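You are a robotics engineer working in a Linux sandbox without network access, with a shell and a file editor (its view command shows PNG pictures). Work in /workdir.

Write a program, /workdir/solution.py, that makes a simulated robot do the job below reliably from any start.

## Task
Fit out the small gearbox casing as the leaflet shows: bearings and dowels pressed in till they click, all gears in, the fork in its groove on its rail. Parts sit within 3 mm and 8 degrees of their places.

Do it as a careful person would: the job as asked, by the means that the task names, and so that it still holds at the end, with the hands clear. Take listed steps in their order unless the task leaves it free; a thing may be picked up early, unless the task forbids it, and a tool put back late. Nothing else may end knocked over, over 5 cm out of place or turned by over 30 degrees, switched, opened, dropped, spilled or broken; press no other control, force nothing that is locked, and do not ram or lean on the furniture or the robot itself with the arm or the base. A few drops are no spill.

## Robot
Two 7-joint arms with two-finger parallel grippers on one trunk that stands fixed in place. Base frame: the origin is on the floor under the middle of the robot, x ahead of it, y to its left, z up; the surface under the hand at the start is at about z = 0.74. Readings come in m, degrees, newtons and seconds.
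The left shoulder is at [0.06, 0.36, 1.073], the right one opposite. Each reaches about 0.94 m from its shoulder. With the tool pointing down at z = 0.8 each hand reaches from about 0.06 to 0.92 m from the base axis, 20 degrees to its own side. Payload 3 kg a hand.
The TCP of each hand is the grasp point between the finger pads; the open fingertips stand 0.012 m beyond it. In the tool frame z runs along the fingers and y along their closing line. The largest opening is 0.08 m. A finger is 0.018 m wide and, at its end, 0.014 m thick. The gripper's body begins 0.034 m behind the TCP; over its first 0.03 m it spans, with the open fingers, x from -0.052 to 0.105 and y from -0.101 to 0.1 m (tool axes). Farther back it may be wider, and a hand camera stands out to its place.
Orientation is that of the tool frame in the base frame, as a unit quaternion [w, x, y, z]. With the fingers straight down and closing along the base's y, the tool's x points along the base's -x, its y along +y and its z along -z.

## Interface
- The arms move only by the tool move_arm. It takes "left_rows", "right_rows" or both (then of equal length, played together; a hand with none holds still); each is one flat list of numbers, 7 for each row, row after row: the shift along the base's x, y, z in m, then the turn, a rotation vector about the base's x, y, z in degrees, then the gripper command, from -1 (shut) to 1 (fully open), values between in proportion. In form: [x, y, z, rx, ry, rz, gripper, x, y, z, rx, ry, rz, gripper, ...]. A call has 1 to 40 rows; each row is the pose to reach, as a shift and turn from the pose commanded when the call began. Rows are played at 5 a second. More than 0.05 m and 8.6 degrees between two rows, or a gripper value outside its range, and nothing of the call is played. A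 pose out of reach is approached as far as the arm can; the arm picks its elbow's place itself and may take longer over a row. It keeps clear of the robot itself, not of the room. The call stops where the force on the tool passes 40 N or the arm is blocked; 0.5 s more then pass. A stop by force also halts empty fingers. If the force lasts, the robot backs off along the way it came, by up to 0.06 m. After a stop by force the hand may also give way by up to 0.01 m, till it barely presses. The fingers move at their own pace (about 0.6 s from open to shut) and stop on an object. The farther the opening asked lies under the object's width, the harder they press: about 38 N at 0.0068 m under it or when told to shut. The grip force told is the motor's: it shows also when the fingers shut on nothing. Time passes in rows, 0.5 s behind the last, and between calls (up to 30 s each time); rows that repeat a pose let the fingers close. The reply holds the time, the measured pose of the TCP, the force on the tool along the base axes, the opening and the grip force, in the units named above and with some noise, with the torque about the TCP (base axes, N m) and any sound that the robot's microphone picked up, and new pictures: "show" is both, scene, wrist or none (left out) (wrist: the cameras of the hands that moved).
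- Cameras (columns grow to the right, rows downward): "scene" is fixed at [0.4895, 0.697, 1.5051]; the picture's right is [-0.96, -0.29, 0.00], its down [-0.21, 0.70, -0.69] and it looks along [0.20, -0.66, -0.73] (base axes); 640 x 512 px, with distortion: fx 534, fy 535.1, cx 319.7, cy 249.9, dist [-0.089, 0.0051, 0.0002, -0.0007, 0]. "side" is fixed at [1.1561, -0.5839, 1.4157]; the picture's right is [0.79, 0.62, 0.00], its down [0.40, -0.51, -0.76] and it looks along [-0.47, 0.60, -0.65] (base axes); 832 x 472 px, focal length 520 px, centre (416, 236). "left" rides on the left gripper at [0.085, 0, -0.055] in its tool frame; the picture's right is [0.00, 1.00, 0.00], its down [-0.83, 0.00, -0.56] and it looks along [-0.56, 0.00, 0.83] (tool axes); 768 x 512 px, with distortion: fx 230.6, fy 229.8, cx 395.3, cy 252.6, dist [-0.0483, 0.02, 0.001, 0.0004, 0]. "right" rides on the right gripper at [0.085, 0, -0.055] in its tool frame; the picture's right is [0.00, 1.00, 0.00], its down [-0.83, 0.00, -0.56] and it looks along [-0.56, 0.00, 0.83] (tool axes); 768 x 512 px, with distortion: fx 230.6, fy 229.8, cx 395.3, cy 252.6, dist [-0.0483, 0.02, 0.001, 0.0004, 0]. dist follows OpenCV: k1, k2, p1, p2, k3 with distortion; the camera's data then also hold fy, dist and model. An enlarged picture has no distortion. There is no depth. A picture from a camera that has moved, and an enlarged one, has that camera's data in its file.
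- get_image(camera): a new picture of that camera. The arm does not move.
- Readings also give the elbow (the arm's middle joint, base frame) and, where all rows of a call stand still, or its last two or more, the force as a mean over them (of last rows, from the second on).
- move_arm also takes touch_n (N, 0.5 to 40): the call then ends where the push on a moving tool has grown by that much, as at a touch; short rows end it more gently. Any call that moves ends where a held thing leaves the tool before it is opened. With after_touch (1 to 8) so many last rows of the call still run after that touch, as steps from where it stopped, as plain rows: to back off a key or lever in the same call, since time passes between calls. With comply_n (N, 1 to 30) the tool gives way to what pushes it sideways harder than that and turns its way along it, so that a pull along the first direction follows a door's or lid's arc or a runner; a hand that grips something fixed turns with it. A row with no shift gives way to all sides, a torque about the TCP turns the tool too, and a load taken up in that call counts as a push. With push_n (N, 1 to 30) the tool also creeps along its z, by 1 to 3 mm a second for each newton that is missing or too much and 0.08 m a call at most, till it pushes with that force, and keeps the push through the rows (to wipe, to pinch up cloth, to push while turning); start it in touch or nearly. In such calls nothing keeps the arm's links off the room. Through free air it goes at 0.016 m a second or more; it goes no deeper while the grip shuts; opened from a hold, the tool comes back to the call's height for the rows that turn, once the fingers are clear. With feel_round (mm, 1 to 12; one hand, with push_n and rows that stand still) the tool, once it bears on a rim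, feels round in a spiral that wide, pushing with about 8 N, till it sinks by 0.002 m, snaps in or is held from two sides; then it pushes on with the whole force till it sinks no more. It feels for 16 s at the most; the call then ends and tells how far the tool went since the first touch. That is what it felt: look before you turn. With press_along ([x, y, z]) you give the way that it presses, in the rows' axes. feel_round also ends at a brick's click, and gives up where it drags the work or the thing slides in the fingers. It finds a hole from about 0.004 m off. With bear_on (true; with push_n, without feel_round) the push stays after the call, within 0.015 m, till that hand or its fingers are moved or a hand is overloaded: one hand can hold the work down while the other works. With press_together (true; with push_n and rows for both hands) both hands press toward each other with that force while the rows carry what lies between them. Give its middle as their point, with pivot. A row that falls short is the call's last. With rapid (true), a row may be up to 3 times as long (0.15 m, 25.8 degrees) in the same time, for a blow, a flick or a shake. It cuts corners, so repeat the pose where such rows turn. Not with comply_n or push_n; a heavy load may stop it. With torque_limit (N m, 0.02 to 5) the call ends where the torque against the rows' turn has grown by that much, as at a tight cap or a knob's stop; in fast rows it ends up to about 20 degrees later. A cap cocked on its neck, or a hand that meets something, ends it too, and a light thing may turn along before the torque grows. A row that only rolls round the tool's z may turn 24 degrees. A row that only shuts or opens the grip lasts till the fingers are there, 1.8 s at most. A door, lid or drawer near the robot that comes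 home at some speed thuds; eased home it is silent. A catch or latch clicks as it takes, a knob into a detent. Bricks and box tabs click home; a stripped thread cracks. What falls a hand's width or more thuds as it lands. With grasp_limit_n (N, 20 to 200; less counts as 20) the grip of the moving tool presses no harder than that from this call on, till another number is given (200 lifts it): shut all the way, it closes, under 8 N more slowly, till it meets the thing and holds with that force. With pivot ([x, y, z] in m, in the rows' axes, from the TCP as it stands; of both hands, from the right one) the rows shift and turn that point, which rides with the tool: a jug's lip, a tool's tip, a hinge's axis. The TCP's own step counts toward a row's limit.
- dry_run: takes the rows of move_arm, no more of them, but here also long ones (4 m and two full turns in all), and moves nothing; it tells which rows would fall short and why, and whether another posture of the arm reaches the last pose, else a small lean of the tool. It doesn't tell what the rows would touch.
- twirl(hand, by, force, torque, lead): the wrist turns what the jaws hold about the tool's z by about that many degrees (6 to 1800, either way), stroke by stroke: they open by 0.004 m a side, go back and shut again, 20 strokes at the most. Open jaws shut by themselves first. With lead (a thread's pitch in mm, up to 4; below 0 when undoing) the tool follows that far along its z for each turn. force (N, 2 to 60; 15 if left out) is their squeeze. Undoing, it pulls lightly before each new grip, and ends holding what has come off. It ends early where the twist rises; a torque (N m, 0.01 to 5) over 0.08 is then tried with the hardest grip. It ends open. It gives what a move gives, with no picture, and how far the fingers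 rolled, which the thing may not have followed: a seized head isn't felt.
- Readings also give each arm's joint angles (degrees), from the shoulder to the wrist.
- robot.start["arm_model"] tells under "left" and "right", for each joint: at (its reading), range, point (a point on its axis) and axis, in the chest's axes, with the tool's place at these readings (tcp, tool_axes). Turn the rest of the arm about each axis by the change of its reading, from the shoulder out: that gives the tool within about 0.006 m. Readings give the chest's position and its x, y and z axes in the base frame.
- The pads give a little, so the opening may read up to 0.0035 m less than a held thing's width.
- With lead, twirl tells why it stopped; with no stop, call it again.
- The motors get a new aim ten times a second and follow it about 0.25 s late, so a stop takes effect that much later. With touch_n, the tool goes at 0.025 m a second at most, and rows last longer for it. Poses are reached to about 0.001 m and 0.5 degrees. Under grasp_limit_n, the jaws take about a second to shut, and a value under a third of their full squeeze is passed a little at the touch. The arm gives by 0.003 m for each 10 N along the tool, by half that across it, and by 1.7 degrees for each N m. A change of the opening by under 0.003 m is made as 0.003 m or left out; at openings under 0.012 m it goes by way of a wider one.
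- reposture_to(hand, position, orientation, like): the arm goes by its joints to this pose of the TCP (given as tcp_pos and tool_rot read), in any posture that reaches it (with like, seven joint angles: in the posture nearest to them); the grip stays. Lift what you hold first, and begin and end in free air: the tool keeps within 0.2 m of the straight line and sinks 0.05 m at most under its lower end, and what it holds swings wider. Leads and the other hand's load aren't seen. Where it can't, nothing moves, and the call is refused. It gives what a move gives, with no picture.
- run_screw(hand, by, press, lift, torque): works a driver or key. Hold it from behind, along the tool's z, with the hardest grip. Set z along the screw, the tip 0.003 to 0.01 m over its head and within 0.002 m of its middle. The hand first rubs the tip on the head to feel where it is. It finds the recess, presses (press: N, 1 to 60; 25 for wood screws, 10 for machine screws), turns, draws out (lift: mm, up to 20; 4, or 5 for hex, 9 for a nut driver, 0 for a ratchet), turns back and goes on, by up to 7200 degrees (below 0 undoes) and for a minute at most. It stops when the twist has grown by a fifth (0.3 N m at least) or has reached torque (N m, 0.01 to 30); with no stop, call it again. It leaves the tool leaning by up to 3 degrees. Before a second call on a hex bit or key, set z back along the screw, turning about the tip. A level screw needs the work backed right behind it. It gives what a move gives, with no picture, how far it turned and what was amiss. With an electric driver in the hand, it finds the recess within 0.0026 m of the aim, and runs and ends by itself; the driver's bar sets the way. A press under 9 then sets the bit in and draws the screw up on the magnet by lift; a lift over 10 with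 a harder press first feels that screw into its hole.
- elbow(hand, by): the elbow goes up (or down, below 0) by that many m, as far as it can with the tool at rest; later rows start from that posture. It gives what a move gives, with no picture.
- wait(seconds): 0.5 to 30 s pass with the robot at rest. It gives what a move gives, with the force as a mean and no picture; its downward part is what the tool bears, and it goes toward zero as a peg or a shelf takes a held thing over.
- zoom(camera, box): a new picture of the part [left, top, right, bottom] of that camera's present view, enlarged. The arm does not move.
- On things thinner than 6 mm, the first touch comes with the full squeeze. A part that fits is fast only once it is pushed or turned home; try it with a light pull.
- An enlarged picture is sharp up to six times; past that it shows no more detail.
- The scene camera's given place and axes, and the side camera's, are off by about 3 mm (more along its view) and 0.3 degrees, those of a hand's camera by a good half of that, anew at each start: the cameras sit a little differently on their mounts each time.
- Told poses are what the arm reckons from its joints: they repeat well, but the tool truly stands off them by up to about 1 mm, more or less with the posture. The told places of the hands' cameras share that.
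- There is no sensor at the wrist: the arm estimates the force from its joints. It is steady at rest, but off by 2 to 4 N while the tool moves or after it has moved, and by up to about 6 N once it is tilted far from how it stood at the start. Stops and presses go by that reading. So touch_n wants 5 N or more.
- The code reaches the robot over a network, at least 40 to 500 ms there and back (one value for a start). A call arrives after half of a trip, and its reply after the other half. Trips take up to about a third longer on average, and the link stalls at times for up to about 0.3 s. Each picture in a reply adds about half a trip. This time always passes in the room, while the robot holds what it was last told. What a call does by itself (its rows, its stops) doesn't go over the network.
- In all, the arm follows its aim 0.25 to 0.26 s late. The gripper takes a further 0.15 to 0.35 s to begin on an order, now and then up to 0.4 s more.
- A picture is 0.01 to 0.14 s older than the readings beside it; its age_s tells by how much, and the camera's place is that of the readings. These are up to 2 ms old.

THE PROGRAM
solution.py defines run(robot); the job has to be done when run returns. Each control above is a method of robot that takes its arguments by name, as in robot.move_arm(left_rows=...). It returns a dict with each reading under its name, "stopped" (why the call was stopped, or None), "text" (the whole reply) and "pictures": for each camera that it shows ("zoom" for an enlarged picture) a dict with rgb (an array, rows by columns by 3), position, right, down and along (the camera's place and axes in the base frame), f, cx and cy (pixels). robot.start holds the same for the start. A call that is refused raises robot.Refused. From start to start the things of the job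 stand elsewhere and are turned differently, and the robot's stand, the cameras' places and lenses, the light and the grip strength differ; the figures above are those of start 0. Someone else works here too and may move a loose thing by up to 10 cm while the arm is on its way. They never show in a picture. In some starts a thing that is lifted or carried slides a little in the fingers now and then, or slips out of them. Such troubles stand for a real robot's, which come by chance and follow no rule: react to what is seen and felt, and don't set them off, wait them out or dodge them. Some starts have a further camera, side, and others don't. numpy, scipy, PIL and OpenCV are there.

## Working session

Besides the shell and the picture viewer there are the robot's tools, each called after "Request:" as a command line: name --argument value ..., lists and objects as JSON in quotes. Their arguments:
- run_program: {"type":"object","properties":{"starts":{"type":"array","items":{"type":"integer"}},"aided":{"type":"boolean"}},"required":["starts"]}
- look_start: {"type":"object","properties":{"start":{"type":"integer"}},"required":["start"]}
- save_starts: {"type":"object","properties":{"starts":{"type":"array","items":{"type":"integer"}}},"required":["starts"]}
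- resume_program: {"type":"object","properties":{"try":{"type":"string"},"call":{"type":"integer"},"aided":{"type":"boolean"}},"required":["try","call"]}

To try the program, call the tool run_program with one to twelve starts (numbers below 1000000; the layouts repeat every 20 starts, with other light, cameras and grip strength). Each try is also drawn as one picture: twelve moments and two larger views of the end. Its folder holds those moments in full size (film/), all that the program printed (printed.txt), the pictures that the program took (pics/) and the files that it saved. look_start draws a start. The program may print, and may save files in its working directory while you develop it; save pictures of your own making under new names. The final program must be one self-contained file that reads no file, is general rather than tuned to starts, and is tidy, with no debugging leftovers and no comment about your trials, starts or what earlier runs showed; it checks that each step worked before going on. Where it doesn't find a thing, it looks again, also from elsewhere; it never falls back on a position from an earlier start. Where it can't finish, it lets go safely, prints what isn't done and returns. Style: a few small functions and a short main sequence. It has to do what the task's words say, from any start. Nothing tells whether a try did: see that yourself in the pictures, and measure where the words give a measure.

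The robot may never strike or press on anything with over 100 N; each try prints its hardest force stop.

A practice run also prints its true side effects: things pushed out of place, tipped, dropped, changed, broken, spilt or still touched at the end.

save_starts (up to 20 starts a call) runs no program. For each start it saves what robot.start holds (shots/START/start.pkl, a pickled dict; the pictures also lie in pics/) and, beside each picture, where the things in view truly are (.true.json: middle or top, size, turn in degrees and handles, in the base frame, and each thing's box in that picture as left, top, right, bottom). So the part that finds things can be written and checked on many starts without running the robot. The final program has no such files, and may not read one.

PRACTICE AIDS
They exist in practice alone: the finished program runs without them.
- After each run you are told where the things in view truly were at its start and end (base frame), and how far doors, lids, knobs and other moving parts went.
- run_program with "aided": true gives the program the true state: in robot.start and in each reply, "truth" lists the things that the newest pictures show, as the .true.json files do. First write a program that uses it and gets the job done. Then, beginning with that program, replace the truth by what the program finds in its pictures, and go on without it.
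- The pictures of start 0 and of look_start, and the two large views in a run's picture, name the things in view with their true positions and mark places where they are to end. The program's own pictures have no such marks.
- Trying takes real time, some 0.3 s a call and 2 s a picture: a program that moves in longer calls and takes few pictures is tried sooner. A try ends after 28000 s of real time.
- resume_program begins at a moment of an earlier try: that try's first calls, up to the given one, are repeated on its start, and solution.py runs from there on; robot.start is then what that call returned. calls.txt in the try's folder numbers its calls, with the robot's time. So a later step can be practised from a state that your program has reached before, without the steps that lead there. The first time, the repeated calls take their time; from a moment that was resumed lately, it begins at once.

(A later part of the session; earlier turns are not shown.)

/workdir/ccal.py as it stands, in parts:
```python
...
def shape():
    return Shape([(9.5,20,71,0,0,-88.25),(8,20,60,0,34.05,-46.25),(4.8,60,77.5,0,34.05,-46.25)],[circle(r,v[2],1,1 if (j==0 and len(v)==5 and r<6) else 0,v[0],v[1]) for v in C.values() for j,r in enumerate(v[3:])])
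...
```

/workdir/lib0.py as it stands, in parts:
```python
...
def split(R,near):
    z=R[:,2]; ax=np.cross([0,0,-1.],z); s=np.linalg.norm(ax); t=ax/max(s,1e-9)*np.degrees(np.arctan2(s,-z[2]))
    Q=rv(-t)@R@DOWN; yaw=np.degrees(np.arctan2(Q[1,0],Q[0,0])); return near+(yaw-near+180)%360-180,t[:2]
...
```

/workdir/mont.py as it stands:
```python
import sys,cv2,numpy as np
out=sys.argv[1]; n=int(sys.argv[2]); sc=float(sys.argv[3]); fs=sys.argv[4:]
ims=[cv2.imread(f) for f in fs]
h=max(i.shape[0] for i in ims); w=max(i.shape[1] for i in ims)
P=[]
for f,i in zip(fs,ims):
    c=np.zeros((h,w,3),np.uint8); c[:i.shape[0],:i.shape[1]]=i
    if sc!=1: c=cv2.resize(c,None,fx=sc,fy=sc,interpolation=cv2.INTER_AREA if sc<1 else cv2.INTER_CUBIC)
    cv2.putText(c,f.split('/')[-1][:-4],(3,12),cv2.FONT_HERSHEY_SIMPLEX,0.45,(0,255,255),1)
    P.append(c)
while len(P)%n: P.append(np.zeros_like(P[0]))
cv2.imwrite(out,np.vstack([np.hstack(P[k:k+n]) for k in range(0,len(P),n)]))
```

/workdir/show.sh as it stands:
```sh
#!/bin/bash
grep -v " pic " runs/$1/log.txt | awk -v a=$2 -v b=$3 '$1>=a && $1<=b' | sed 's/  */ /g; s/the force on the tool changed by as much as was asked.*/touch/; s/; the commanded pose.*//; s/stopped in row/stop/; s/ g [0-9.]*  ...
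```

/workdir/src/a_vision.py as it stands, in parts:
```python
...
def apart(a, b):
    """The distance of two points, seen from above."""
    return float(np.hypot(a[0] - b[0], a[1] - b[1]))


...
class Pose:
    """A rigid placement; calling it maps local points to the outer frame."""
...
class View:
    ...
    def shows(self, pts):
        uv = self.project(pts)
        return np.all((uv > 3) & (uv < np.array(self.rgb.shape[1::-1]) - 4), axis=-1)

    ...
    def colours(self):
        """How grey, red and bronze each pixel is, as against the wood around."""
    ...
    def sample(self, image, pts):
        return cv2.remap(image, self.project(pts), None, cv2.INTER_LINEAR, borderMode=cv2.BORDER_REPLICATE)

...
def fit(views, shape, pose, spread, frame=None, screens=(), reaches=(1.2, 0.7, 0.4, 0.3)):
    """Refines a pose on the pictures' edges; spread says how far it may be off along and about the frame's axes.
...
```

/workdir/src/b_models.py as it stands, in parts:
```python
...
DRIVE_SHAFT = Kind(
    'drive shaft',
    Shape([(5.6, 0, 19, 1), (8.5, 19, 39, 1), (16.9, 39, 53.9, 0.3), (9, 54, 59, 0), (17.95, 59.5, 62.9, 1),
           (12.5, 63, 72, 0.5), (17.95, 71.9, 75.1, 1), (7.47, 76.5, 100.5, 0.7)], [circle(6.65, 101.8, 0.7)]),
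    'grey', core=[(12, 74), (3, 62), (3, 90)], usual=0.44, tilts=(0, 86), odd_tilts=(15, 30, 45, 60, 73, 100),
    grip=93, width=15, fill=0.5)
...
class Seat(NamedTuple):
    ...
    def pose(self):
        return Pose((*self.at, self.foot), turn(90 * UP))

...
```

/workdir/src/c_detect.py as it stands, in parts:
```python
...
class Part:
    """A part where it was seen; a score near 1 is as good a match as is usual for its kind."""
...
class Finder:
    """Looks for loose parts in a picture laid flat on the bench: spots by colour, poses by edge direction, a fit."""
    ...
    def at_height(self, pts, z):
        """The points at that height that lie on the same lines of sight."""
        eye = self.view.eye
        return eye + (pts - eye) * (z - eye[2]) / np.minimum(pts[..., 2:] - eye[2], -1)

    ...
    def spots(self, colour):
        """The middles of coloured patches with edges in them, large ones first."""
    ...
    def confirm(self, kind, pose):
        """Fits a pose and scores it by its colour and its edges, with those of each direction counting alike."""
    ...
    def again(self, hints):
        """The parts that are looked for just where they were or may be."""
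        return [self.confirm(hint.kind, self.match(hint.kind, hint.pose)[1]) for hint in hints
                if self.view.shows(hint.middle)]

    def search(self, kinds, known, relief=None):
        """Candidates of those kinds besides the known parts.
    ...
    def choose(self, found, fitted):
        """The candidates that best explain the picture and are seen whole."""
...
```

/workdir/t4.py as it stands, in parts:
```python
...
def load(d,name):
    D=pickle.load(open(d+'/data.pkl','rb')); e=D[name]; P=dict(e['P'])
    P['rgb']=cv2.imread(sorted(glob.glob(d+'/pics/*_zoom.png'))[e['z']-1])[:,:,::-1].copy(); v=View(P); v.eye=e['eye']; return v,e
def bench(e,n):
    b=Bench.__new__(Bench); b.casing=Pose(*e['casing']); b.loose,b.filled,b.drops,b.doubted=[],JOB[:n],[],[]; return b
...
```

```bash
cd /workdir; R=runs/021_start85; python mont.py m1.png 3 0.7 $R/d005_seen.jpg $R/d036_seen.jpg $R/d043_seen.jpg $R/d053_seen.jpg $R/d054_seen.jpg $R/film/02_292s.png; grep layshaft $R/log.txt | grep seen | cut -c1-200 | head -20; sed -n 141,160p $R/log.txt | cut -c1-200
```

```text
   38 seen final drive wheel 0.97 (-88.9 252.3 49.5) t0; red bearing 0.93 (-130.0 65.4 22.9) t2; reverse gear 0.91 (-117.6 -21.3 25.6) t0; layshaft 0.81 (83.1 173.0 63.4) t0; selector rail 0.85 (-93.4
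   50 seen final drive wheel 0.95 (-90.0 249.9 48.2) t0; drive shaft 0.83 (-73.0 343.6 74.6) t1; selector rail 0.85 (-94.6 158.8 99.5) t0; layshaft 0.70 (80.2 170.4 63.1) t1
  338 seen layshaft 0.67 (148.8 163.9 29.6) t57
  423 seen layshaft 0.65 (134.8 141.0 50.2) t23
  915 seen layshaft 0.70 (148.7 163.5 29.4) t57
 1266 seen layshaft 0.68 (135.6 142.0 50.6) t21
 1342 seen layshaft 0.72 (166.3 140.3 30.2) t61
 1444 seen layshaft 0.68 (149.1 165.1 28.8) t58
 1769 seen layshaft 0.72 (135.4 142.1 50.9) t21
 1978 seen layshaft 0.66 (149.3 164.2 29.0) t58
 2466 seen layshaft 0.68 (145.8 173.2 31.8) t59
 2544 seen layshaft 0.67 (149.2 164.2 29.1) t58
 2629 seen layshaft 0.65 (149.0 169.3 29.9) t59
 3110 seen layshaft 0.69 (148.6 169.7 29.9) t60
 3745 seen layshaft 0.66 (149.0 164.3 29.1) t57
 4382 seen layshaft 0.69 (148.9 164.1 29.5) t57
 4453 seen layshaft 0.70 (135.8 142.1 50.5) t21
 4954 seen layshaft 0.67 (149.0 164.8 29.2) t57
 5583 seen layshaft 0.69 (148.6 164.6 29.5) t57
  228 ===== final drive wheel
  231 seen final drive wheel 0.91 (-90.1 250.5 50.3) t1; drive shaft 0.86 (-73.1 343.7 74.9) t1; selector rail 0.90 (-94.3 159.1 99.5) t0
  231       pic d036_seen call 130
  231 plan 0.4 l pick(y0 t1) place(y0 t0) -> final drive wheel contact 15.5
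  236 close final drive wheel 0.73 (0.53 -0.07 -0.04) 0.73
  236       pic d037_close call 132
  236    part est (534.2 304.7 789.6) tilt 0.00 low -18.96 est-true (-0.83 -0.32 0.63) true tilt 0.00
  236 plan 0.3 l pick(y0 t0) place(y0 t0) -> final drive wheel contact 15.5
  240    mv l 6 touch_n at (534.2 304.7 820.1) err (0.02 -0.02 -0.70) 0.00 F (1.00 2.30 0.80) w 24.50 g 0.10 q [-34,22,36,140,-29,26,27] 
  246 hold 0.80 shift (0.21 0.00 0.11) rot (0.02 0.16 -0.01) w 17.30
  246    hand est (624.6 106.5 859.9) tilt 0.00 low 64.26 est-true (-1.38 -0.49 -1.11) true tilt 0.00
  246       pic d038_hand call 137
  246 refit (-0.39 0.13 -0.15) 0.11 0.07 0.45
  246       pic d039_casing call 138
  251    mv l 8 touch_n at (623.8 107.0 855.8) err (-0.04 0.09 0.20) 0.00 F (0.60 1.10 -6.0) w 17.30 g 37.40 q [-12,36,38,111,-31,43,44] 
  251 hold 0.85 shift (0.23 -0.03 -0.25) rot (-0.00 0.04 -0.03) w 17.30
  251    hand est (624.2 107.0 825.3) tilt 0.00 low 29.85 est-true (-0.76 -0.96 -0.66) true tilt 1.00
  251       pic d040_hand call 141
  251 refit (0.21 -0.22 0.17) 0.08 0.15 0.42
  251       pic d041_casing call 142
```

View /workdir/m1.png

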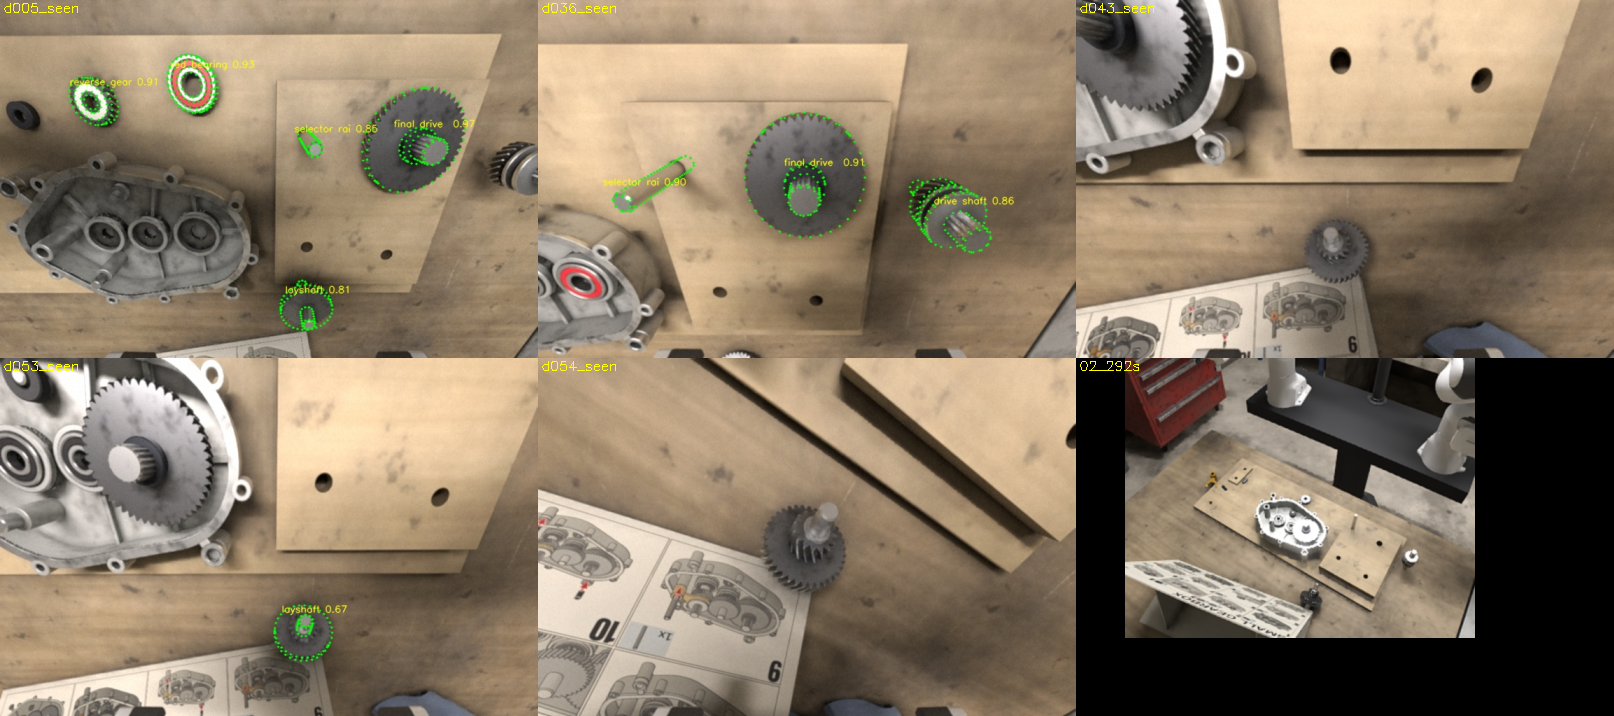

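```bash
cd /workdir; python - <<'E'
import pickle,numpy as np
D=pickle.load(open('runs/021_start85/data.pkl','rb'))
for k,v in list(D.items())[:56]:
    for t in v['truth']:
        if 'layshaft' in t['name']: print(k, {a:b for a,b in t.items() if a in('centre','tilt','turn','size')})
M=pickle.load(open('runs/021_start85/moves.pkl','rb'))
for m in M:
    if 195<m[0]<270: print(m[0],m[1],len(m[2]),m[2][-1][0].round(), (m[2][-1][1][:,0]).round(2), m[4])
E
grep -i "heard" runs/021_start85/log.txt | cut -c1-20,150-300
```

```text
d001_casing {'centre': [0.7, 0.226, 0.79], 'size': [0.057, 0.057, 0.075], 'tilt': 8}
d002_seen {'centre': [0.7, 0.226, 0.79], 'size': [0.057, 0.057, 0.075], 'tilt': 8}
d003_seen {'centre': [0.7, 0.226, 0.79], 'size': [0.057, 0.057, 0.075], 'tilt': 8}
d004_seen {'centre': [0.7, 0.226, 0.79], 'size': [0.057, 0.057, 0.075], 'tilt': 8}
d005_seen {'centre': [0.7, 0.226, 0.79], 'size': [0.057, 0.057, 0.075], 'tilt': 8}
d006_seen {'centre': [0.7, 0.226, 0.79], 'size': [0.057, 0.057, 0.075], 'tilt': 8}
d007_seen {'centre': [0.7, 0.226, 0.79], 'size': [0.057, 0.057, 0.075], 'tilt': 8}
d008_seen {'centre': [0.7, 0.226, 0.79], 'size': [0.057, 0.057, 0.075], 'tilt': 8}
d009_close {'centre': [0.7, 0.226, 0.79], 'size': [0.057, 0.057, 0.075], 'tilt': 8}
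d010_hand {'centre': [0.701, 0.226, 0.79], 'size': [0.057, 0.057, 0.075], 'tilt': 8}
d011_casing {'centre': [0.701, 0.226, 0.79], 'size': [0.057, 0.057, 0.075], 'tilt': 8}
d012_hand {'centre': [0.701, 0.226, 0.79], 'size': [0.057, 0.057, 0.075], 'tilt': 8}
d013_casing {'centre': [0.701, 0.226, 0.79], 'size': [0.057, 0.057, 0.075], 'tilt': 8}
d014_check {'centre': [0.773, 0.219, 0.77], 'size': [0.057, 0.057, 0.075], 'tilt': 133}
d015_seen {'centre': [0.773, 0.219, 0.77], 'size': [0.057, 0.057, 0.075], 'tilt': 133}
d016_close {'centre': [0.773, 0.219, 0.77], 'size': [0.057, 0.057, 0.075], 'tilt': 133}
d017_hand {'centre': [0.773, 0.219, 0.77], 'size': [0.057, 0.057, 0.075], 'tilt': 133}
d018_casing {'centre': [0.773, 0.219, 0.77], 'size': [0.057, 0.057, 0.075], 'tilt': 133}
d019_hand {'centre': [0.773, 0.219, 0.77], 'size': [0.057, 0.057, 0.075], 'tilt': 133}
d020_casing {'centre': [0.773, 0.219, 0.77], 'size': [0.057, 0.057, 0.075], 'tilt': 133}
d021_check {'centre': [0.773, 0.219, 0.77], 'size': [0.057, 0.057, 0.075], 'tilt': 133}
d022_seen {'centre': [0.773, 0.219, 0.77], 'size': [0.057, 0.057, 0.075], 'tilt': 133}
d023_close {'centre': [0.773, 0.219, 0.77], 'size': [0.057, 0.057, 0.075], 'tilt': 133}
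d024_hand {'centre': [0.773, 0.219, 0.77], 'size': [0.057, 0.057, 0.075], 'tilt': 133}
d025_casing {'centre': [0.773, 0.219, 0.77], 'size': [0.057, 0.057, 0.075], 'tilt': 133}
d026_hand {'centre': [0.773, 0.219, 0.77], 'size': [0.057, 0.057, 0.075], 'tilt': 133}
d027_casing {'centre': [0.773, 0.219, 0.77], 'size': [0.057, 0.057, 0.075], 'tilt': 133}
d028_check {'centre': [0.773, 0.219, 0.77], 'size': [0.057, 0.057, 0.075], 'tilt': 133}
d029_seen {'centre': [0.773, 0.219, 0.77], 'size': [0.057, 0.057, 0.075], 'tilt': 133}
d030_close {'centre': [0.773, 0.219, 0.77], 'size': [0.057, 0.057, 0.075], 'tilt': 133}
d031_hand {'centre': [0.773, 0.219, 0.77], 'size': [0.057, 0.057, 0.075], 'tilt': 133}
d032_casing {'centre': [0.773, 0.219, 0.77], 'size': [0.057, 0.057, 0.075], 'tilt': 133}
d033_hand {'centre': [0.773, 0.219, 0.77], 'size': [0.057, 0.057, 0.075], 'tilt': 133}
d034_casing {'centre': [0.773, 0.219, 0.77], 'size': [0.057, 0.057, 0.075], 'tilt': 133}
d035_check {'centre': [0.773, 0.219, 0.77], 'size': [0.057, 0.057, 0.075], 'tilt': 133}
d036_seen {'centre': [0.773, 0.219, 0.77], 'size': [0.057, 0.057, 0.075], 'tilt': 133}
d037_close {'centre': [0.773, 0.219, 0.77], 'size': [0.057, 0.057, 0.075], 'tilt': 133}
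d038_hand {'centre': [0.773, 0.219, 0.77], 'size': [0.057, 0.057, 0.075], 'tilt': 133}
d039_casing {'centre': [0.773, 0.219, 0.77], 'size': [0.057, 0.057, 0.075], 'tilt': 133}
d040_hand {'centre': [0.773, 0.219, 0.77], 'size': [0.057, 0.057, 0.075], 'tilt': 133}
d041_casing {'centre': [0.773, 0.219, 0.77], 'size': [0.057, 0.057, 0.075], 'tilt': 133}
d042_check {'centre': [0.773, 0.219, 0.77], 'size': [0.057, 0.057, 0.075], 'tilt': 133}
d043_seen {'centre': [0.773, 0.219, 0.77], 'size': [0.057, 0.057, 0.075], 'tilt': 133}
d044_seen {'centre': [0.773, 0.219, 0.77], 'size': [0.057, 0.057, 0.075], 'tilt': 133}
d045_seen {'centre': [0.773, 0.219, 0.77], 'size': [0.057, 0.057, 0.075], 'tilt': 133}
d046_seen {'centre': [0.773, 0.219, 0.77], 'size': [0.057, 0.057, 0.075], 'tilt': 133}
d047_seen {'centre': [0.773, 0.219, 0.77], 'size': [0.057, 0.057, 0.075], 'tilt': 133}
d048_seen {'centre': [0.773, 0.219, 0.77], 'size': [0.057, 0.057, 0.075], 'tilt': 133}
d049_seen {'centre': [0.773, 0.219, 0.77], 'size': [0.057, 0.057, 0.075], 'tilt': 133}
d050_seen {'centre': [0.773, 0.219, 0.77], 'size': [0.057, 0.057, 0.075], 'tilt': 133}
d051_seen {'centre': [0.773, 0.219, 0.77], 'size': [0.057, 0.057, 0.075], 'tilt': 133}
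d052_seen {'centre': [0.773, 0.219, 0.77], 'size': [0.057, 0.057, 0.075], 'tilt': 133}
d053_seen {'centre': [0.773, 0.219, 0.77], 'size': [0.057, 0.057, 0.075], 'tilt': 133}
d054_seen {'centre': [0.773, 0.219, 0.77], 'size': [0.057, 0.057, 0.075], 'tilt': 133}
d055_seen {'centre': [0.773, 0.219, 0.77], 'size': [0.057, 0.057, 0.075], 'tilt': 133}
d056_seen {'centre': [0.773, 0.219, 0.77], 'size': [0.057, 0.057, 0.075], 'tilt': 133}
196.8 left 10 [625.   9. 793.] [-0.87  0.5   0.  ] ['push_n', 'press_along']
198.0 left 2 [625.   9. 823.] [-0.87  0.5   0.  ] []
199.3 left 3 [625.   9. 823.] [-0.87  0.5   0.  ] []
201.8 left 8 [548. -35. 888.] [-1.  0.  0.] []
205.4 left 5 [515. -36. 808.] [-1.   -0.   -0.03] []
207.5 left 4 [514. -36. 787.] [-1. -0. -0.] []
209.4 left 6 [514. -36. 767.] [-1. -0. -0.] ['touch_n']
210.9 left 2 [514. -36. 767.] [-1. -0. -0.] []
213.5 left 9 [582.  33. 840.] [-1. -0. -0.] []
215.5 left 2 [581.  33. 839.] [-1.   -0.    0.01] []
217.8 left 8 [581.  33. 804.] [-1.   -0.    0.01] ['touch_n']
219.7 left 2 [581.  33. 797.] [-1.   -0.    0.01] []
222.2 left 9 [581.  33. 783.] [-1.   -0.    0.01] ['touch_n']
224.9 left 10 [582.  33. 786.] [-1.   -0.    0.01] ['push_n', 'press_along']
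226.7 left 2 [582.  33. 786.] [-1.   -0.    0.01] []
228.2 left 4 [582.  33. 828.] [-1.   -0.    0.01] []
231.3 left 9 [568. 307. 917.] [-1.  0.  0.] []
236.0 left 3 [534. 305. 861.] [-1.   -0.    0.01] []
238.3 left 4 [534. 305. 840.] [-1. -0.  0.] []
240.2 left 6 [534. 305. 820.] [-1. -0.  0.] ['touch_n']
241.7 left 2 [534. 305. 820.] [-1. -0.  0.] []
245.5 left 15 [624. 107. 891.] [-1. -0. -0.] []
249.1 left 2 [624. 107. 891.] [-1. -0. -0.] []
251.4 left 8 [624. 107. 856.] [-1. -0. -0.] ['touch_n']
255.2 left 2 [624. 107. 849.] [-1. -0. -0.] []
258.3 left 12 [624. 107. 828.] [-1. -0. -0.] ['touch_n']
259.6 left 2 [624. 107. 828.] [-1. -0. -0.] []
261.1 left 4 [624. 107. 870.] [-1. -0. -0.] []
263.5 left 6 [740. 228. 931.] [-1.  0.  0.] []
268.5 left 13 [ 360.  460. 1023.] [-1.  0.  0.] []
  103    mv l 10 pusard: snap
  149    mv r 10 pusheard: snap
  197    mv l 10 pusd: snap
```

```bash
cd /workdir; python - <<'E'
import pickle,numpy as np,glob,collections
for d in sorted(glob.glob('runs/0*')):
    try: D=pickle.load(open(d+'/data.pkl','rb'))
    except Exception: continue
    seq=collections.defaultdict(list)
    for k,v in D.items():
        for t in v.get('truth',[]):
            if any(n in t['name'] for n in('layshaft','wheel','drive shaft','fork')):
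                s=seq[t['name'][-10:]]
                tl=t.get('tilt',0)
                if not s or abs(s[-1][1]-tl)>5: s.append((k[:4],tl))
    out={k:v for k,v in seq.items() if max(t for _,t in v)>95 or 5<v[0][1]<15}
    if out: print(d[5:],out)
E
python - <<'E'
import json,glob
for s in range(20):
    try: T=json.load(open(glob.glob(f'/workdir/shots/{s}/pics/*scene.true.json')[0]))
    except Exception as e: print(s,e); continue
    T=T if isinstance(T,list) else T.get('things',T)
    print(s,[(t['name'][-12:],t.get('tilt')) for t in T if t.get('tilt',0)>2 and 'dowel' not in t['name']])
E
```

```text
014_start29 {'rive wheel': [('d001', 7)]}
019_start45 {'r layshaft': [('d001', 8), ('d014', 75), ('d056', 20), ('d058', 8), ('d060', 0)]}
020_start69 {'rive wheel': [('d001', 7), ('d045', 0)]}
021_start85 {'r layshaft': [('d001', 8), ('d014', 133)]}
0 [(' drive wheel', 38), ('elector fork', 18)]
1 [(' drive wheel', 38), ('elector fork', 18)]
2 []
3 [('elector fork', 18)]
4 [(' drive shaft', 86), ('elector fork', 18)]
5 [('ear layshaft', 8)]
6 [(' drive wheel', 38), ('elector fork', 18)]
7 [('elector fork', 18)]
8 [('ear layshaft', 3), ('elector fork', 18)]
9 [(' drive wheel', 7)]
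10 [(' drive wheel', 38), ('elector fork', 18)]
11 [(' drive wheel', 37), ('elector fork', 18)]
12 [(' drive wheel', 4), ('elector fork', 5)]
13 []
14 [(' drive shaft', 86), ('elector fork', 18)]
15 [(' drive wheel', 38), (' drive shaft', 86), ('elector fork', 34)]
16 [('ear layshaft', 3)]
17 []
18 [(' drive wheel', 38), ('elector fork', 18)]
19 [('elector fork', 18)]
```

```bash
cd /workdir; ./show.sh 021_start85 60 105 200; python - <<'E'
import pickle,numpy as np
for r in ('021_start85','019_start45'):
    D=pickle.load(open(f'runs/{r}/data.pkl','rb'))
    for k in list(D)[11:15]:
        v=D[k]; 
        if 'tools' in v: print(r,k,[(p.round(),R[:,0].round(2),R[:,2].round(2)) for p,R in v['tools']][:1], [(t['name'][:8],t['centre']) for t in v['truth'] if 'board' in t['name'] or 'casing' in t['name'] or 'laysh' in t['name']])
E
```

```text
 66 seen red bearing 0.94 (-131.8 65.0 22.7) t0; reverse gear 0.81 (-120.4 -22.3 26.0) t1; selector rail 0.68 (-93.9 160.5 100.7) t0
 66 plan 1.6 l pick(y-0 t0) place(y-105 t0) -> red bearing contact 5.0
 70 close red bearing 0.99 (0.14 -0.27 0.81) 0.12
 70 part est (491.9 119.8 758.5) tilt 0.00 low 1.47 est-true (-1.12 -0.24 0.53) true tilt 0.00
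 70 plan 1.5 l pick(y-0 t0) place(y-105 t0) -> red bearing contact 5.0
 74 mv l 6 touch_n at (491.9 119.8 770.0) err (0.62 -0.05 -0.45) 0.00 F (1.20 0.80 0.30) w 46.10 
 82 hold 1.03 shift (0.19 -0.01 0.10) rot (0.01 -0.10 -0.01) w 38.90
 82 hand est (624.3 106.8 827.1) tilt 0.00 low 61.96 est-true (-0.74 -0.20 0.07) true tilt 0.00
 82 refit (0.49 0.33 0.26) 0.12 0.05 0.46
 88 mv l 8 touch_n at (624.4 107.5 803.7) err (0.12 -0.30 -0.30) 0.00 F (2.80 -0.30 0.40) w 38.90 
 88 hold 0.97 shift (0.04 -0.01 -0.05) rot (0.01 0.01 0.00) w 38.90
 88 hand est (624.4 107.1 791.9) tilt 0.00 low 26.55 est-true (-0.55 -0.94 -0.07) true tilt 0.00
 88 refit (-0.00 -0.34 -0.08) 0.10 0.13 0.46
 90 over est (624.4 107.0 785.2) tilt 0.00 low 19.99
 91 mv l 5 touch_n at (624.5 107.2 788.8) err (-0.20 -0.07 0.93) 0.00 F (3.20 -0.40 1.10) w 38.90 
 91 depth (0.00 0.00 0.00)
 94 check 1.16 (0.07 -0.14 0.73) 0.22
 94 check est (624.4 106.8 775.5) tilt 0.22 low 10.15 est-true (-0.56 -0.16 0.46) true tilt 0.00
 98 mv l 5 touch_n at (624.4 107.0 794.2) err (0.78 0.14 -0.05) 0.00 F (1.70 0.90 -0.40) w 0.00 
 100 mv l 6 push_n,press_along at (625.5 106.6 793.4) err (1.08 -0.36 -0.85) 0.00 F (-4.10 5.9 18.3) w 0.00 
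 103 mv l 10 push_n,press_along at (625.5 106.6 792.2) err (0.00 0.00 -1.20) 0.00 F (-10.5 7.6 30.0) w 0.00 heard: snap
 103 press 0.15 True
 104 mv l 2 at (623.7 107.2 808.7) err (-0.72 0.24 -14.0) 0.00 F (1.50 -0.20 0.30) w 0.00 
 105 ===== middle bearing
021_start85 d012_hand [(array([625., 107., 803.]), array([0.26, 0.97, 0.  ]), array([-0.,  0., -1.]))] [('two-gear', [0.701, 0.226, 0.79]), ('casing p', [0.59, 0.05, 0.756]), ('small ge', [0.623, 0.051, 0.785])]
021_start85 d013_casing [(array([625., 107., 803.]), array([0.26, 0.97, 0.  ]), array([-0.,  0., -1.]))] [('two-gear', [0.701, 0.226, 0.79]), ('casing p', [0.59, 0.05, 0.756]), ('small ge', [0.623, 0.051, 0.785])]
021_start85 d014_check [(array([624., 108., 831.]), array([0.26, 0.97, 0.  ]), array([ 0.01, -0.  , -1.  ]))] [('two-gear', [0.773, 0.219, 0.77]), ('small ge', [0.623, 0.051, 0.785]), ('casing p', [0.59, 0.05, 0.756])]
019_start45 d012_hand [(array([625., 106., 805.]), array([0.26, 0.96, 0.01]), array([-0.  ,  0.01, -1.  ]))] [('two-gear', [0.701, 0.226, 0.79]), ('casing p', [0.59, 0.05, 0.756]), ('small ge', [0.623, 0.051, 0.785])]
019_start45 d013_casing [(array([625., 107., 805.]), array([0.26, 0.96, 0.01]), array([-0.  ,  0.01, -1.  ]))] [('two-gear', [0.701, 0.226, 0.79]), ('casing p', [0.59, 0.05, 0.756]), ('small ge', [0.623, 0.051, 0.785])]
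019_start45 d014_check [(array([625., 107., 832.]), array([0.26, 0.97, 0.01]), array([ 0.  ,  0.01, -1.  ]))] [('two-gear', [0.733, 0.224, 0.767]), ('small ge', [0.623, 0.051, 0.785]), ('casing p', [0.59, 0.05, 0.756])]
```

```bash
cd /workdir; cat x2.py; cat t4.py; grep -n "=====\|!!" runs/021_start84/log.txt | sed -n 8,40p; grep "drive shaft" runs/021_start84/log.txt | cut -c1-170 | head -60
```

```text
def run(robot):
    bench = Bench(robot); watch(bench, robot)
    rng = np.random.default_rng(int(robot.start['left_tcp_pos'][0] * 1e4))
    for arm in bench.arms: arm.go(arm.rest)
    data = []
    for arm in bench.arms:
        for k in range(22):
            pos = np.array([rng.uniform(360, 560), arm.sign * rng.uniform(-80, 460), rng.uniform(890, 950)])
            yaw = arm.middle_yaw(pos) + rng.uniform(-135, 135)
            lean = rng.uniform(-14, 14, 2) * (k % 2)
            goal = Pose(pos, tool_rot([0, 0, 0, *lean, yaw]))
            P = arm.way(arm.pose, goal, 40)
            for i in range(0, len(P), 6):
                q0 = arm.angles; p0 = arm.pose
                arm.play(P[i:i + 6]); short = 'out of reach' in arm.reply['text']
                data.append((arm.side, q0, pz(p0), [pz(p) for p in P[i:i + 6]], arm.angles, short))
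                if short: break
            note(arm.side, pos, yaw, lean, arm.angles, short)
            if short or abs(arm.angles[4]) > 100:
                try:
                    arm.move(arm.pose.raised(60)); arm.untwist()
                except robot.Refused as e: note('refused')
        arm.move(arm.rest)
    pickle.dump((robot.start['arm_model'], robot.start['chest position'], robot.start['chest axes'], data), open('ik.pkl', 'wb'))
import os,sys,glob,pickle,time,cv2,numpy as np
sys.path.insert(0,'/workdir'); os.chdir('/tmp'); import solution as S; os.chdir('/workdir')
from solution import *
S.note=lambda *a: print('   ',*map(S.fmt,a)); S.show=S.compare=lambda *a:None
def load(d,name):
    D=pickle.load(open(d+'/data.pkl','rb')); e=D[name]; P=dict(e['P'])
    P['rgb']=cv2.imread(sorted(glob.glob(d+'/pics/*_zoom.png'))[e['z']-1])[:,:,::-1].copy(); v=View(P); v.eye=e['eye']; return v,e
def bench(e,n):
    b=Bench.__new__(Bench); b.casing=Pose(*e['casing']); b.loose,b.filled,b.drops,b.doubted=[],JOB[:n],[],[]; return b
class A: pass
def arm(v,e):
    a=A(); a.pose=v.tool; a.width=min(e['width']); a.look=lambda *x,**k:v; a.plan=None; return a
if __name__=='__main__':
    d='runs/019_start54'
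    v0,e0=load(d,'d029_seen'); b=bench(e0,3); P=[p for p in b.parts_in(v0,v0.ground_point((384,256),760),140) if p.kind is MAGNET]
    print([(p.score,p.pose.tilt) for p in P])
    v,e=load(d,'d030_close'); p=Part(MAGNET,Pose(*e['pose']).shifted((0.35,-0.25,2.96))); b.loose=[p]; t=time.time()
    a=arm(v,e); a.width=28; b.look_close(a,p,[v0]); print(p.pose.tilt,b.casing.inv()(p.middle),time.time()-t)
    for name in 'd105_seen d107_seen d110_seen d121_seen d132_seen'.split():
        v,e=load(d,name); b=bench(e,9); b.drops=[Part(RAIL,b.casing*Pose((-95,160,110)))]; b.loose=[Part(DOWEL,Pose((0,0,0)))]*2; t=time.time()
        b.loose=b.parts_in(v,v.ground_point((384,256),760),210)
        print(name,'%.1fs'%(time.time()-t),[('%.2f'%p.score,b.casing.inv()(p.middle).round(),round(p.pose.tilt)) for p in b.noted(RAIL)])
    d='runs/019_start50'
    for name in sorted(n for n in pickle.load(open(d+'/data.pkl','rb')) if 'casing' in n)[5:9]:
        v,e=load(d,name); b=bench(e,1); a=arm(v,e); t=time.time(); b.look_at_casing(a,JOB[1]); print(name,'%.1fs'%(time.time()-t),b.casing.pos.round(1))
215:  324 ===== drive shaft
224:  344 !! the drive shaft is no longer where it was seen
225:  347 ===== drive shaft
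263:  485 !! the drive shaft is no longer where it was seen
264:  487 ===== drive shaft
285:  565 !! the drive shaft is no longer where it was seen
286:  568 ===== drive shaft
431: 1149 !! no drive shaft was found
432: 1154 ===== drive shaft
471: 1261 ===== selector fork
502: 1312 ===== selector rail
530: 1352 ===== far dowel
558: 1385 ===== far dowel
590: 1433 ===== near dowel
   47 seen final drive wheel 1.06 (-89.1 313.3 49.4) t0; drive shaft 0.81 (11.2 493.9 17.3) t85; layshaft 0.85 (13.8 170.4 65.4) t2; selector rail 0.95 (-95.6 159.2 99.8)
   53 seen final drive wheel 0.92 (-89.7 311.8 47.9) t0; drive shaft 0.66 (11.7 488.1 17.2) t85
  324 ===== drive shaft
  332 seen drive shaft 0.73 (2.91 512.1 73.7) t1
  338 seen drive shaft 0.69 (11.0 506.8 74.6) t1; selector rail 0.71 (-97.0 520.3 2.24) t91
  338 plan 0.5 l pick(y90 t1) place(y30 t0) -> drive shaft contact 16.5
  344 close drive shaft 0.38 (3.64 -3.99 -3.71) 9.06
  344 !! the drive shaft is no longer where it was seen
  347 ===== drive shaft
  387 seen drive shaft 0.71 (11.1 488.5 18.2) t86
  393 seen drive shaft 0.74 (6.3 526.7 18.1) t89
  398 seen drive shaft 0.71 (10.4 488.5 16.7) t86
  458 seen drive shaft 0.73 (15.4 536.2 73.5) t4
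  471 seen drive shaft 0.73 (14.8 506.3 73.7) t0
  480 seen drive shaft 0.67 (19.1 514.6 73.0) t2
  480 plan 0.4 l pick(y-90 t2) place(y-90 t0) -> drive shaft contact 16.5
  485 close drive shaft 0.37 (0.02 3.26 -2.47) 6.74
  485 !! the drive shaft is no longer where it was seen
  487 ===== drive shaft
  556 seen drive shaft 0.66 (15.0 536.0 73.1) t4
  561 seen drive shaft 0.76 (25.1 530.6 74.1) t1
  561 plan 0.4 l pick(y-150 t1) place(y-150 t0) -> drive shaft contact 16.5
  565 close drive shaft 0.36 (-1.53 0.25 0.46) 1.13
  565 !! the drive shaft is no longer where it was seen
  568 ===== drive shaft
  919 seen drive shaft 0.65 (15.0 536.0 73.1) t4
 1137 seen drive shaft 0.66 (-7.0 518.1 18.2) t87
 1149 !! no drive shaft was found
 1154 ===== drive shaft
 1208 seen drive shaft 0.81 (11.4 489.6 17.5) t86
 1223 seen drive shaft 0.86 (11.2 487.9 13.7) t86; selector rail 0.65 (-87.0 520.2 -0.13) t91
 1223 plan 2.6 l pick(y-88 t31) place(y-150 t55) -> drive shaft contact 17.5
 1227 close drive shaft 0.71 (0.12 0.84 1.75) 86.49
 1227 plan 2.5 l pick(y-88 t31) place(y-150 t55) -> drive shaft contact 17.0
```

```bash
cd /workdir; R=runs/021_start84; sed -n 215,262p $R/log.txt | cut -c1-150 | grep -v "seen $" | head -60; python - <<'E'
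import pickle
D=pickle.load(open('runs/021_start84/data.pkl','rb')); last=None
for k,v in D.items():
    for t in v['truth']:
        if 'drive shaft' in t['name'] and (t['centre'],t.get('tilt'))!=last: last=(t['centre'],t.get('tilt')); print(k,last)
E
```

```text
  324 ===== drive shaft
  332 seen drive shaft 0.73 (2.91 512.1 73.7) t1
  332       pic d057_seen call 186
  338 seen drive shaft 0.69 (11.0 506.8 74.6) t1; selector rail 0.71 (-97.0 520.3 2.24) t91
  338       pic d058_seen call 188
  338 plan 0.5 l pick(y90 t1) place(y30 t0) -> drive shaft contact 16.5
  344 close wide 0.29
  344 close drive shaft 0.38 (3.64 -3.99 -3.71) 9.06
  344       pic d059_close call 190
  344 !! the drive shaft is no longer where it was seen
  347 ===== drive shaft
  357 seen selector fork 1.03 (-12.8 -378.1 13.7) t17; dowel 1.20 (-76.7 -426.4 5.6) t88; dowel 0.75 (6.2 -289.9 22.3) t5
  357       pic d060_seen call 195
  363 seen dowel 1.15 (7.1 -295.3 16.7) t89
  363       pic d061_seen call 197
  367 seen selector rail 1.29 (-95.4 161.2 100.5) t1
  367       pic d062_seen call 199
  371 seen selector rail 1.26 (-95.5 160.3 99.9) t0
  371       pic d063_seen call 201
  387 seen drive shaft 0.71 (11.1 488.5 18.2) t86
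  387       pic d064_seen call 206
  393 seen drive shaft 0.74 (6.3 526.7 18.1) t89
  393       pic d065_seen call 208
  398 seen drive shaft 0.71 (10.4 488.5 16.7) t86
  398       pic d066_seen call 210
  406       pic d067_seen call 213
  418 seen selector fork 1.02 (-13.2 -378.0 13.5) t17; dowel 1.22 (-77.0 -426.2 5.8) t88; dowel 0.71 (6.4 -295.0 16.1) t87
  418       pic d068_seen call 217
  421 untwisted left (-17.5 -39.9 -1.10 162.7 -0.50 57.2 -18.0)
  430 seen dowel 1.12 (6.9 -295.0 16.9) t90
  430       pic d069_seen call 221
  434 seen selector rail 1.30 (-96.0 161.1 100.3) t1
  434       pic d070_seen call 223
  438 seen selector rail 1.06 (-95.9 160.5 100.0) t1
  438       pic d071_seen call 225
  454       pic d072_seen call 230
  458 seen drive shaft 0.73 (15.4 536.2 73.5) t4
  458       pic d073_seen call 232
  471 seen drive shaft 0.73 (14.8 506.3 73.7) t0
  471       pic d074_seen call 235
  480 seen drive shaft 0.67 (19.1 514.6 73.0) t2
  480       pic d075_seen call 238
  480 plan 0.4 l pick(y-90 t2) place(y-90 t0) -> drive shaft contact 16.5
  485 close wide 0.33
  485 close drive shaft 0.37 (0.02 3.26 -2.47) 6.74
  485       pic d076_close call 240
d001_casing ([0.585, 0.537, 0.757], 86)
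d161_hand ([0.578, -0.02, 0.876], 0)
d163_hand ([0.576, -0.019, 0.84], 0)
d165_check ([0.576, -0.021, 0.812], 0)
```

```bash
cd /workdir; R=runs/021_start84; python mont.py m1.png 3 0.7 $R/d057_seen.jpg $R/d058_seen.jpg $R/d059_close.jpg $R/d064_seen.jpg $R/d065_seen.jpg $R/d073_seen.jpg
```

```text
(no output)
```

View /workdir/m1.png

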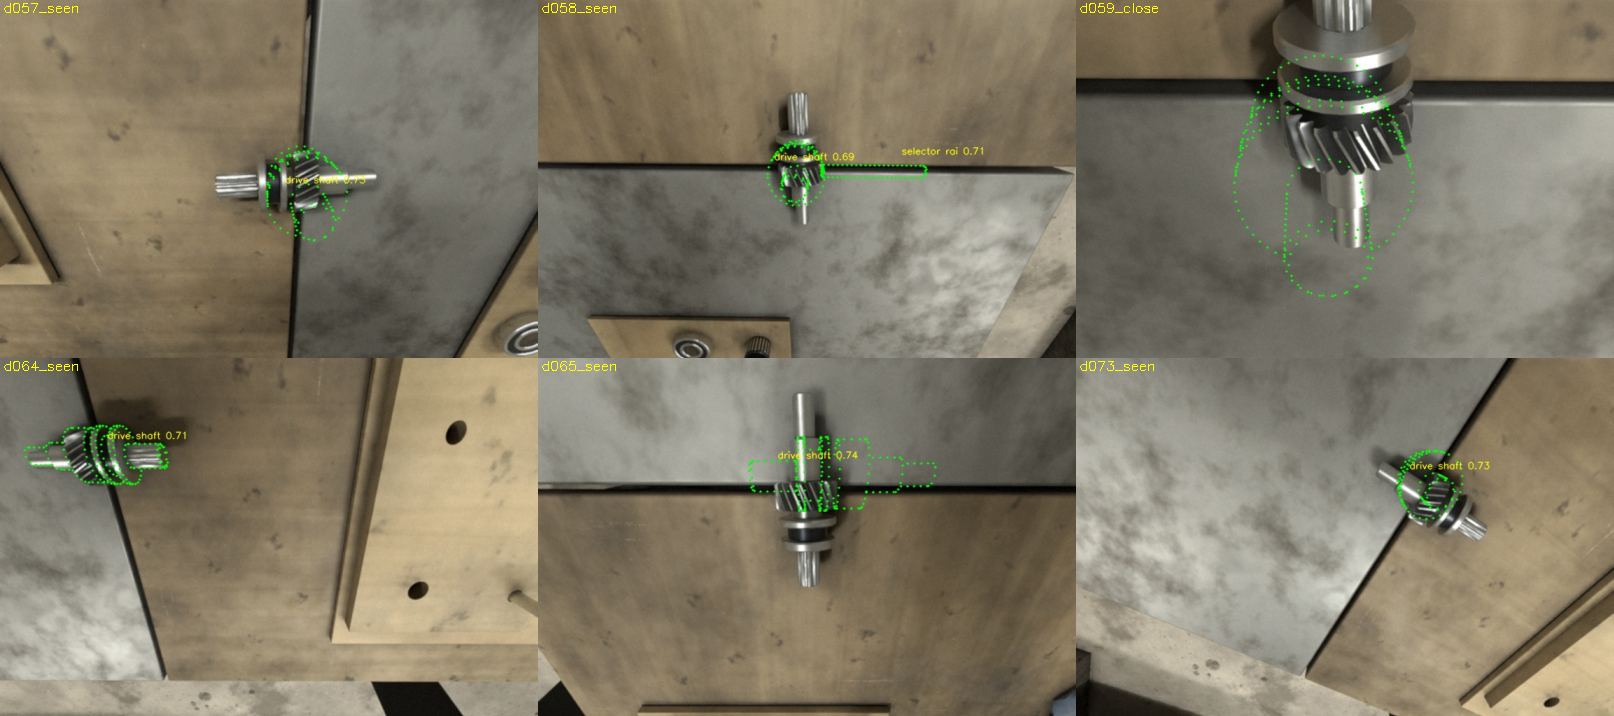

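```bash
cd /workdir; export OMP_NUM_THREADS=1 OPENBLAS_NUM_THREADS=1; cat > t6.py <<'E'
from t4 import *
d='runs/021_start84'
D=pickle.load(open(d+'/data.pkl','rb'))
true=Pose(*D['d160_close']['pose']) if 'd160_close' in D else None
print([k for k in D if 'close' in k][8:14])
for name in [k for k in D if 'seen' in k and int(k[1:4])<160]:
    v,e=load(d,name)
    if not v.shows(true(DRIVE_SHAFT.shape.skin)).all(): continue
    b=bench(e,7); mid=true(DRIVE_SHAFT.core.mean(0))
    f=Finder(v,b.casing,mid,140)
    p=f.confirm(DRIVE_SHAFT,true); a=f.again([Part(DRIVE_SHAFT,true)])[0]
    q=fit([v],DRIVE_SHAFT.shape,true,[3]*6,reaches=(1.8,1.2,.8,.8))[1]/DRIVE_SHAFT.usual
    fill=v.sample(f.colours['grey'],true(DRIVE_SHAFT.core)[None]).mean()
    sp=[apart(f.at_height(s,mid[2]),mid) for s in f.spots('grey')]
    found=f.search({DRIVE_SHAFT},[])
    best=f.choose(found,[])
    print(name,'true %.2f q %.2f fill %.2f again %.2f (%.0f)'%(p.score,q,fill,a.score,np.linalg.norm(a.middle-mid)),'spots',np.sort(sp)[:3].round(),[('%.2f'%x.score,round(np.linalg.norm(x.middle-mid)),round(x.pose.tilt)) for x in best])
E
python t6.py
```

```text
['d076_close', 'd084_close', 'd160_close', 'd167_close', 'd168_close', 'd175_close']
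d006_seen true 0.76 q 0.75 fill 0.68 again 0.79 (4) spots [ 6. 26. 39.] [('0.81', 7, 85)]
d007_seen true 0.73 q 0.72 fill 0.70 again 0.71 (1) spots [10. 12. 38.] [('0.68', 2, 86)]
d036_seen true 0.72 q 0.73 fill 0.75 again 0.81 (5) spots [ 4. 39. 43.] []
d057_seen true 0.73 q 0.73 fill 0.84 again 0.71 (2) spots [10. 15. 32.] [('0.70', 2, 86)]
d058_seen true 0.79 q 0.79 fill 0.70 again 0.80 (1) spots [ 6. 12. 35.] [('0.71', 2, 86)]
d064_seen true 0.95 q 0.95 fill 0.71 again 0.96 (1) spots [ 9. 18. 39.] [('0.81', 2, 86)]
d065_seen true 0.90 q 0.90 fill 0.85 again 0.90 (2) spots [ 6. 17. 26.] [('0.79', 0, 86)]
d066_seen true 0.92 q 0.91 fill 0.73 again 0.91 (1) spots [ 4. 17. 25.] [('0.92', 2, 86)]
d067_seen true 0.67 q 0.67 fill 0.81 again 0.68 (2) spots [11. 15. 37.] []
d072_seen true 0.91 q 0.91 fill 0.71 again 0.92 (1) spots [ 7. 19. 39.] [('0.80', 2, 86)]
d073_seen true 0.86 q 0.86 fill 0.78 again 0.86 (2) spots [ 5. 17. 24.] [('0.72', 1, 85)]
d074_seen true 0.78 q 0.78 fill 0.64 again 0.74 (1) spots [12. 16. 33.] [('0.84', 61, 0)]
d075_seen true 0.88 q 0.88 fill 0.82 again 0.88 (3) spots [ 5. 17. 26.] [('0.85', 1, 86)]
d081_seen true 0.93 q 0.93 fill 0.70 again 0.94 (1) spots [ 5. 18. 39.] [('0.81', 2, 86)]
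d082_seen true 0.84 q 0.84 fill 0.77 again 0.84 (3) spots [ 4. 17. 24.] [('0.84', 2, 85)]
d083_seen true 0.89 q 0.89 fill 0.76 again 0.89 (2) spots [ 6. 15. 24.] [('0.90', 2, 86)]
d085_seen true 0.79 q 0.80 fill 0.95 again 0.78 (1) spots [ 7. 18. 30.] [('0.71', 2, 84)]
d090_seen true 0.86 q 0.86 fill 0.67 again 0.89 (2) spots [ 5. 18. 40.] [('0.79', 2, 86)]
d091_seen true 0.84 q 0.84 fill 0.80 again 0.84 (3) spots [ 5. 17. 24.] [('0.83', 2, 85)]
d097_seen true 0.81 q 0.81 fill 0.69 again 0.82 (1) spots [11. 14. 35.] [('0.69', 2, 86), ('0.67', 67, 1)]
d103_seen true 0.75 q 0.76 fill 0.64 again 0.75 (2) spots [ 5. 12. 38.] [('0.67', 1, 87)]
d108_seen true 0.90 q 0.91 fill 0.72 again 0.92 (1) spots [ 5. 18. 39.] [('0.79', 2, 86)]
d109_seen true 0.85 q 0.85 fill 0.79 again 0.85 (2) spots [ 5. 17. 24.] [('0.84', 1, 85)]
d115_seen true 0.80 q 0.80 fill 0.70 again 0.81 (1) spots [11. 13. 34.] [('0.74', 62, 2)]
d120_seen true 0.81 q 0.80 fill 0.59 again 0.87 (5) spots [ 5. 38. 41.] []
d121_seen true 0.77 q 0.77 fill 0.64 again 0.78 (2) spots [ 4. 12. 35.] [('0.68', 2, 84)]
d126_seen true 0.93 q 0.94 fill 0.70 again 0.94 (1) spots [ 8. 17. 39.] [('0.81', 2, 85)]
d127_seen true 0.83 q 0.83 fill 0.78 again 0.83 (2) spots [ 5. 19. 24.] [('0.84', 2, 85)]
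d128_seen true 0.73 q 0.73 fill 0.94 again 0.73 (3) spots [ 8. 16. 30.] [('0.70', 2, 87)]
d133_seen true 0.92 q 0.92 fill 0.70 again 0.92 (2) spots [ 7. 19. 39.] [('0.81', 2, 86)]
d134_seen true 0.82 q 0.82 fill 0.76 again 0.82 (3) spots [ 5. 18. 25.] [('0.82', 1, 85)]
d140_seen true 0.78 q 0.78 fill 0.71 again 0.79 (1) spots [13. 13. 43.] []
d146_seen true 0.75 q 0.76 fill 0.65 again 0.75 (1) spots [ 5. 12. 33.] []
d151_seen true 0.95 q 0.95 fill 0.71 again 0.97 (2) spots [ 5. 17. 39.] [('0.81', 2, 85)]
d152_seen true 0.82 q 0.82 fill 0.80 again 0.82 (2) spots [ 5. 15. 24.] [('0.82', 2, 85)]
d153_seen true 0.81 q 0.81 fill 0.65 again 0.81 (1) spots [13. 15. 35.] [('0.75', 2, 86)]
d158_seen true 0.91 q 0.91 fill 0.67 again 0.83 (2) spots [ 6. 17. 40.] [('0.82', 2, 86)]
d159_seen true 0.90 q 0.90 fill 0.79 again 0.90 (2) spots [ 4. 17. 26.] [('0.81', 1, 86)]
```

```bash
cd /workdir; R=runs/021_start84; grep -h "close drive shaft" runs/02*/log.txt runs/019*/log.txt | awk '{print $5, $NF}' | sort -k2 -n | tr '\n' ';'; python - <<'E'
import cv2,glob
a=cv2.imread('runs/021_start84/d160_close.jpg'); 
L=[l for l in open('runs/021_start95/log.txt')]
for i,l in enumerate(L):
    if 'close drive shaft' in l: n=L[i+1].split()[2]; break
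b=cv2.imread(f'runs/021_start95/{n}.jpg')
import numpy as np
cv2.imwrite('m1.png',np.hstack([a,b]))
E
```

```text
1.05 0.10;1.06 0.10;0.89 0.12;1.05 0.12;0.98 0.14;1.02 0.14;1.06 0.15;1.00 0.19;0.98 0.20;1.08 0.20;1.07 0.23;1.01 0.26;1.06 0.28;0.84 0.29;1.07 0.29;1.08 0.29;0.99 0.30;1.06 0.31;0.97 0.32;1.02 0.32;0.93 0.34;1.08 0.35;1.05 0.41;1.09 0.44;1.05 0.48;1.07 0.49;0.97 0.54;1.04 0.59;0.36 1.13;0.37 6.74;0.38 9.06;0.98 86.27;1.12 86.27;1.13 86.30;0.71 86.49;1.04 86.55;1.04 86.65;1.03 87.54;
```

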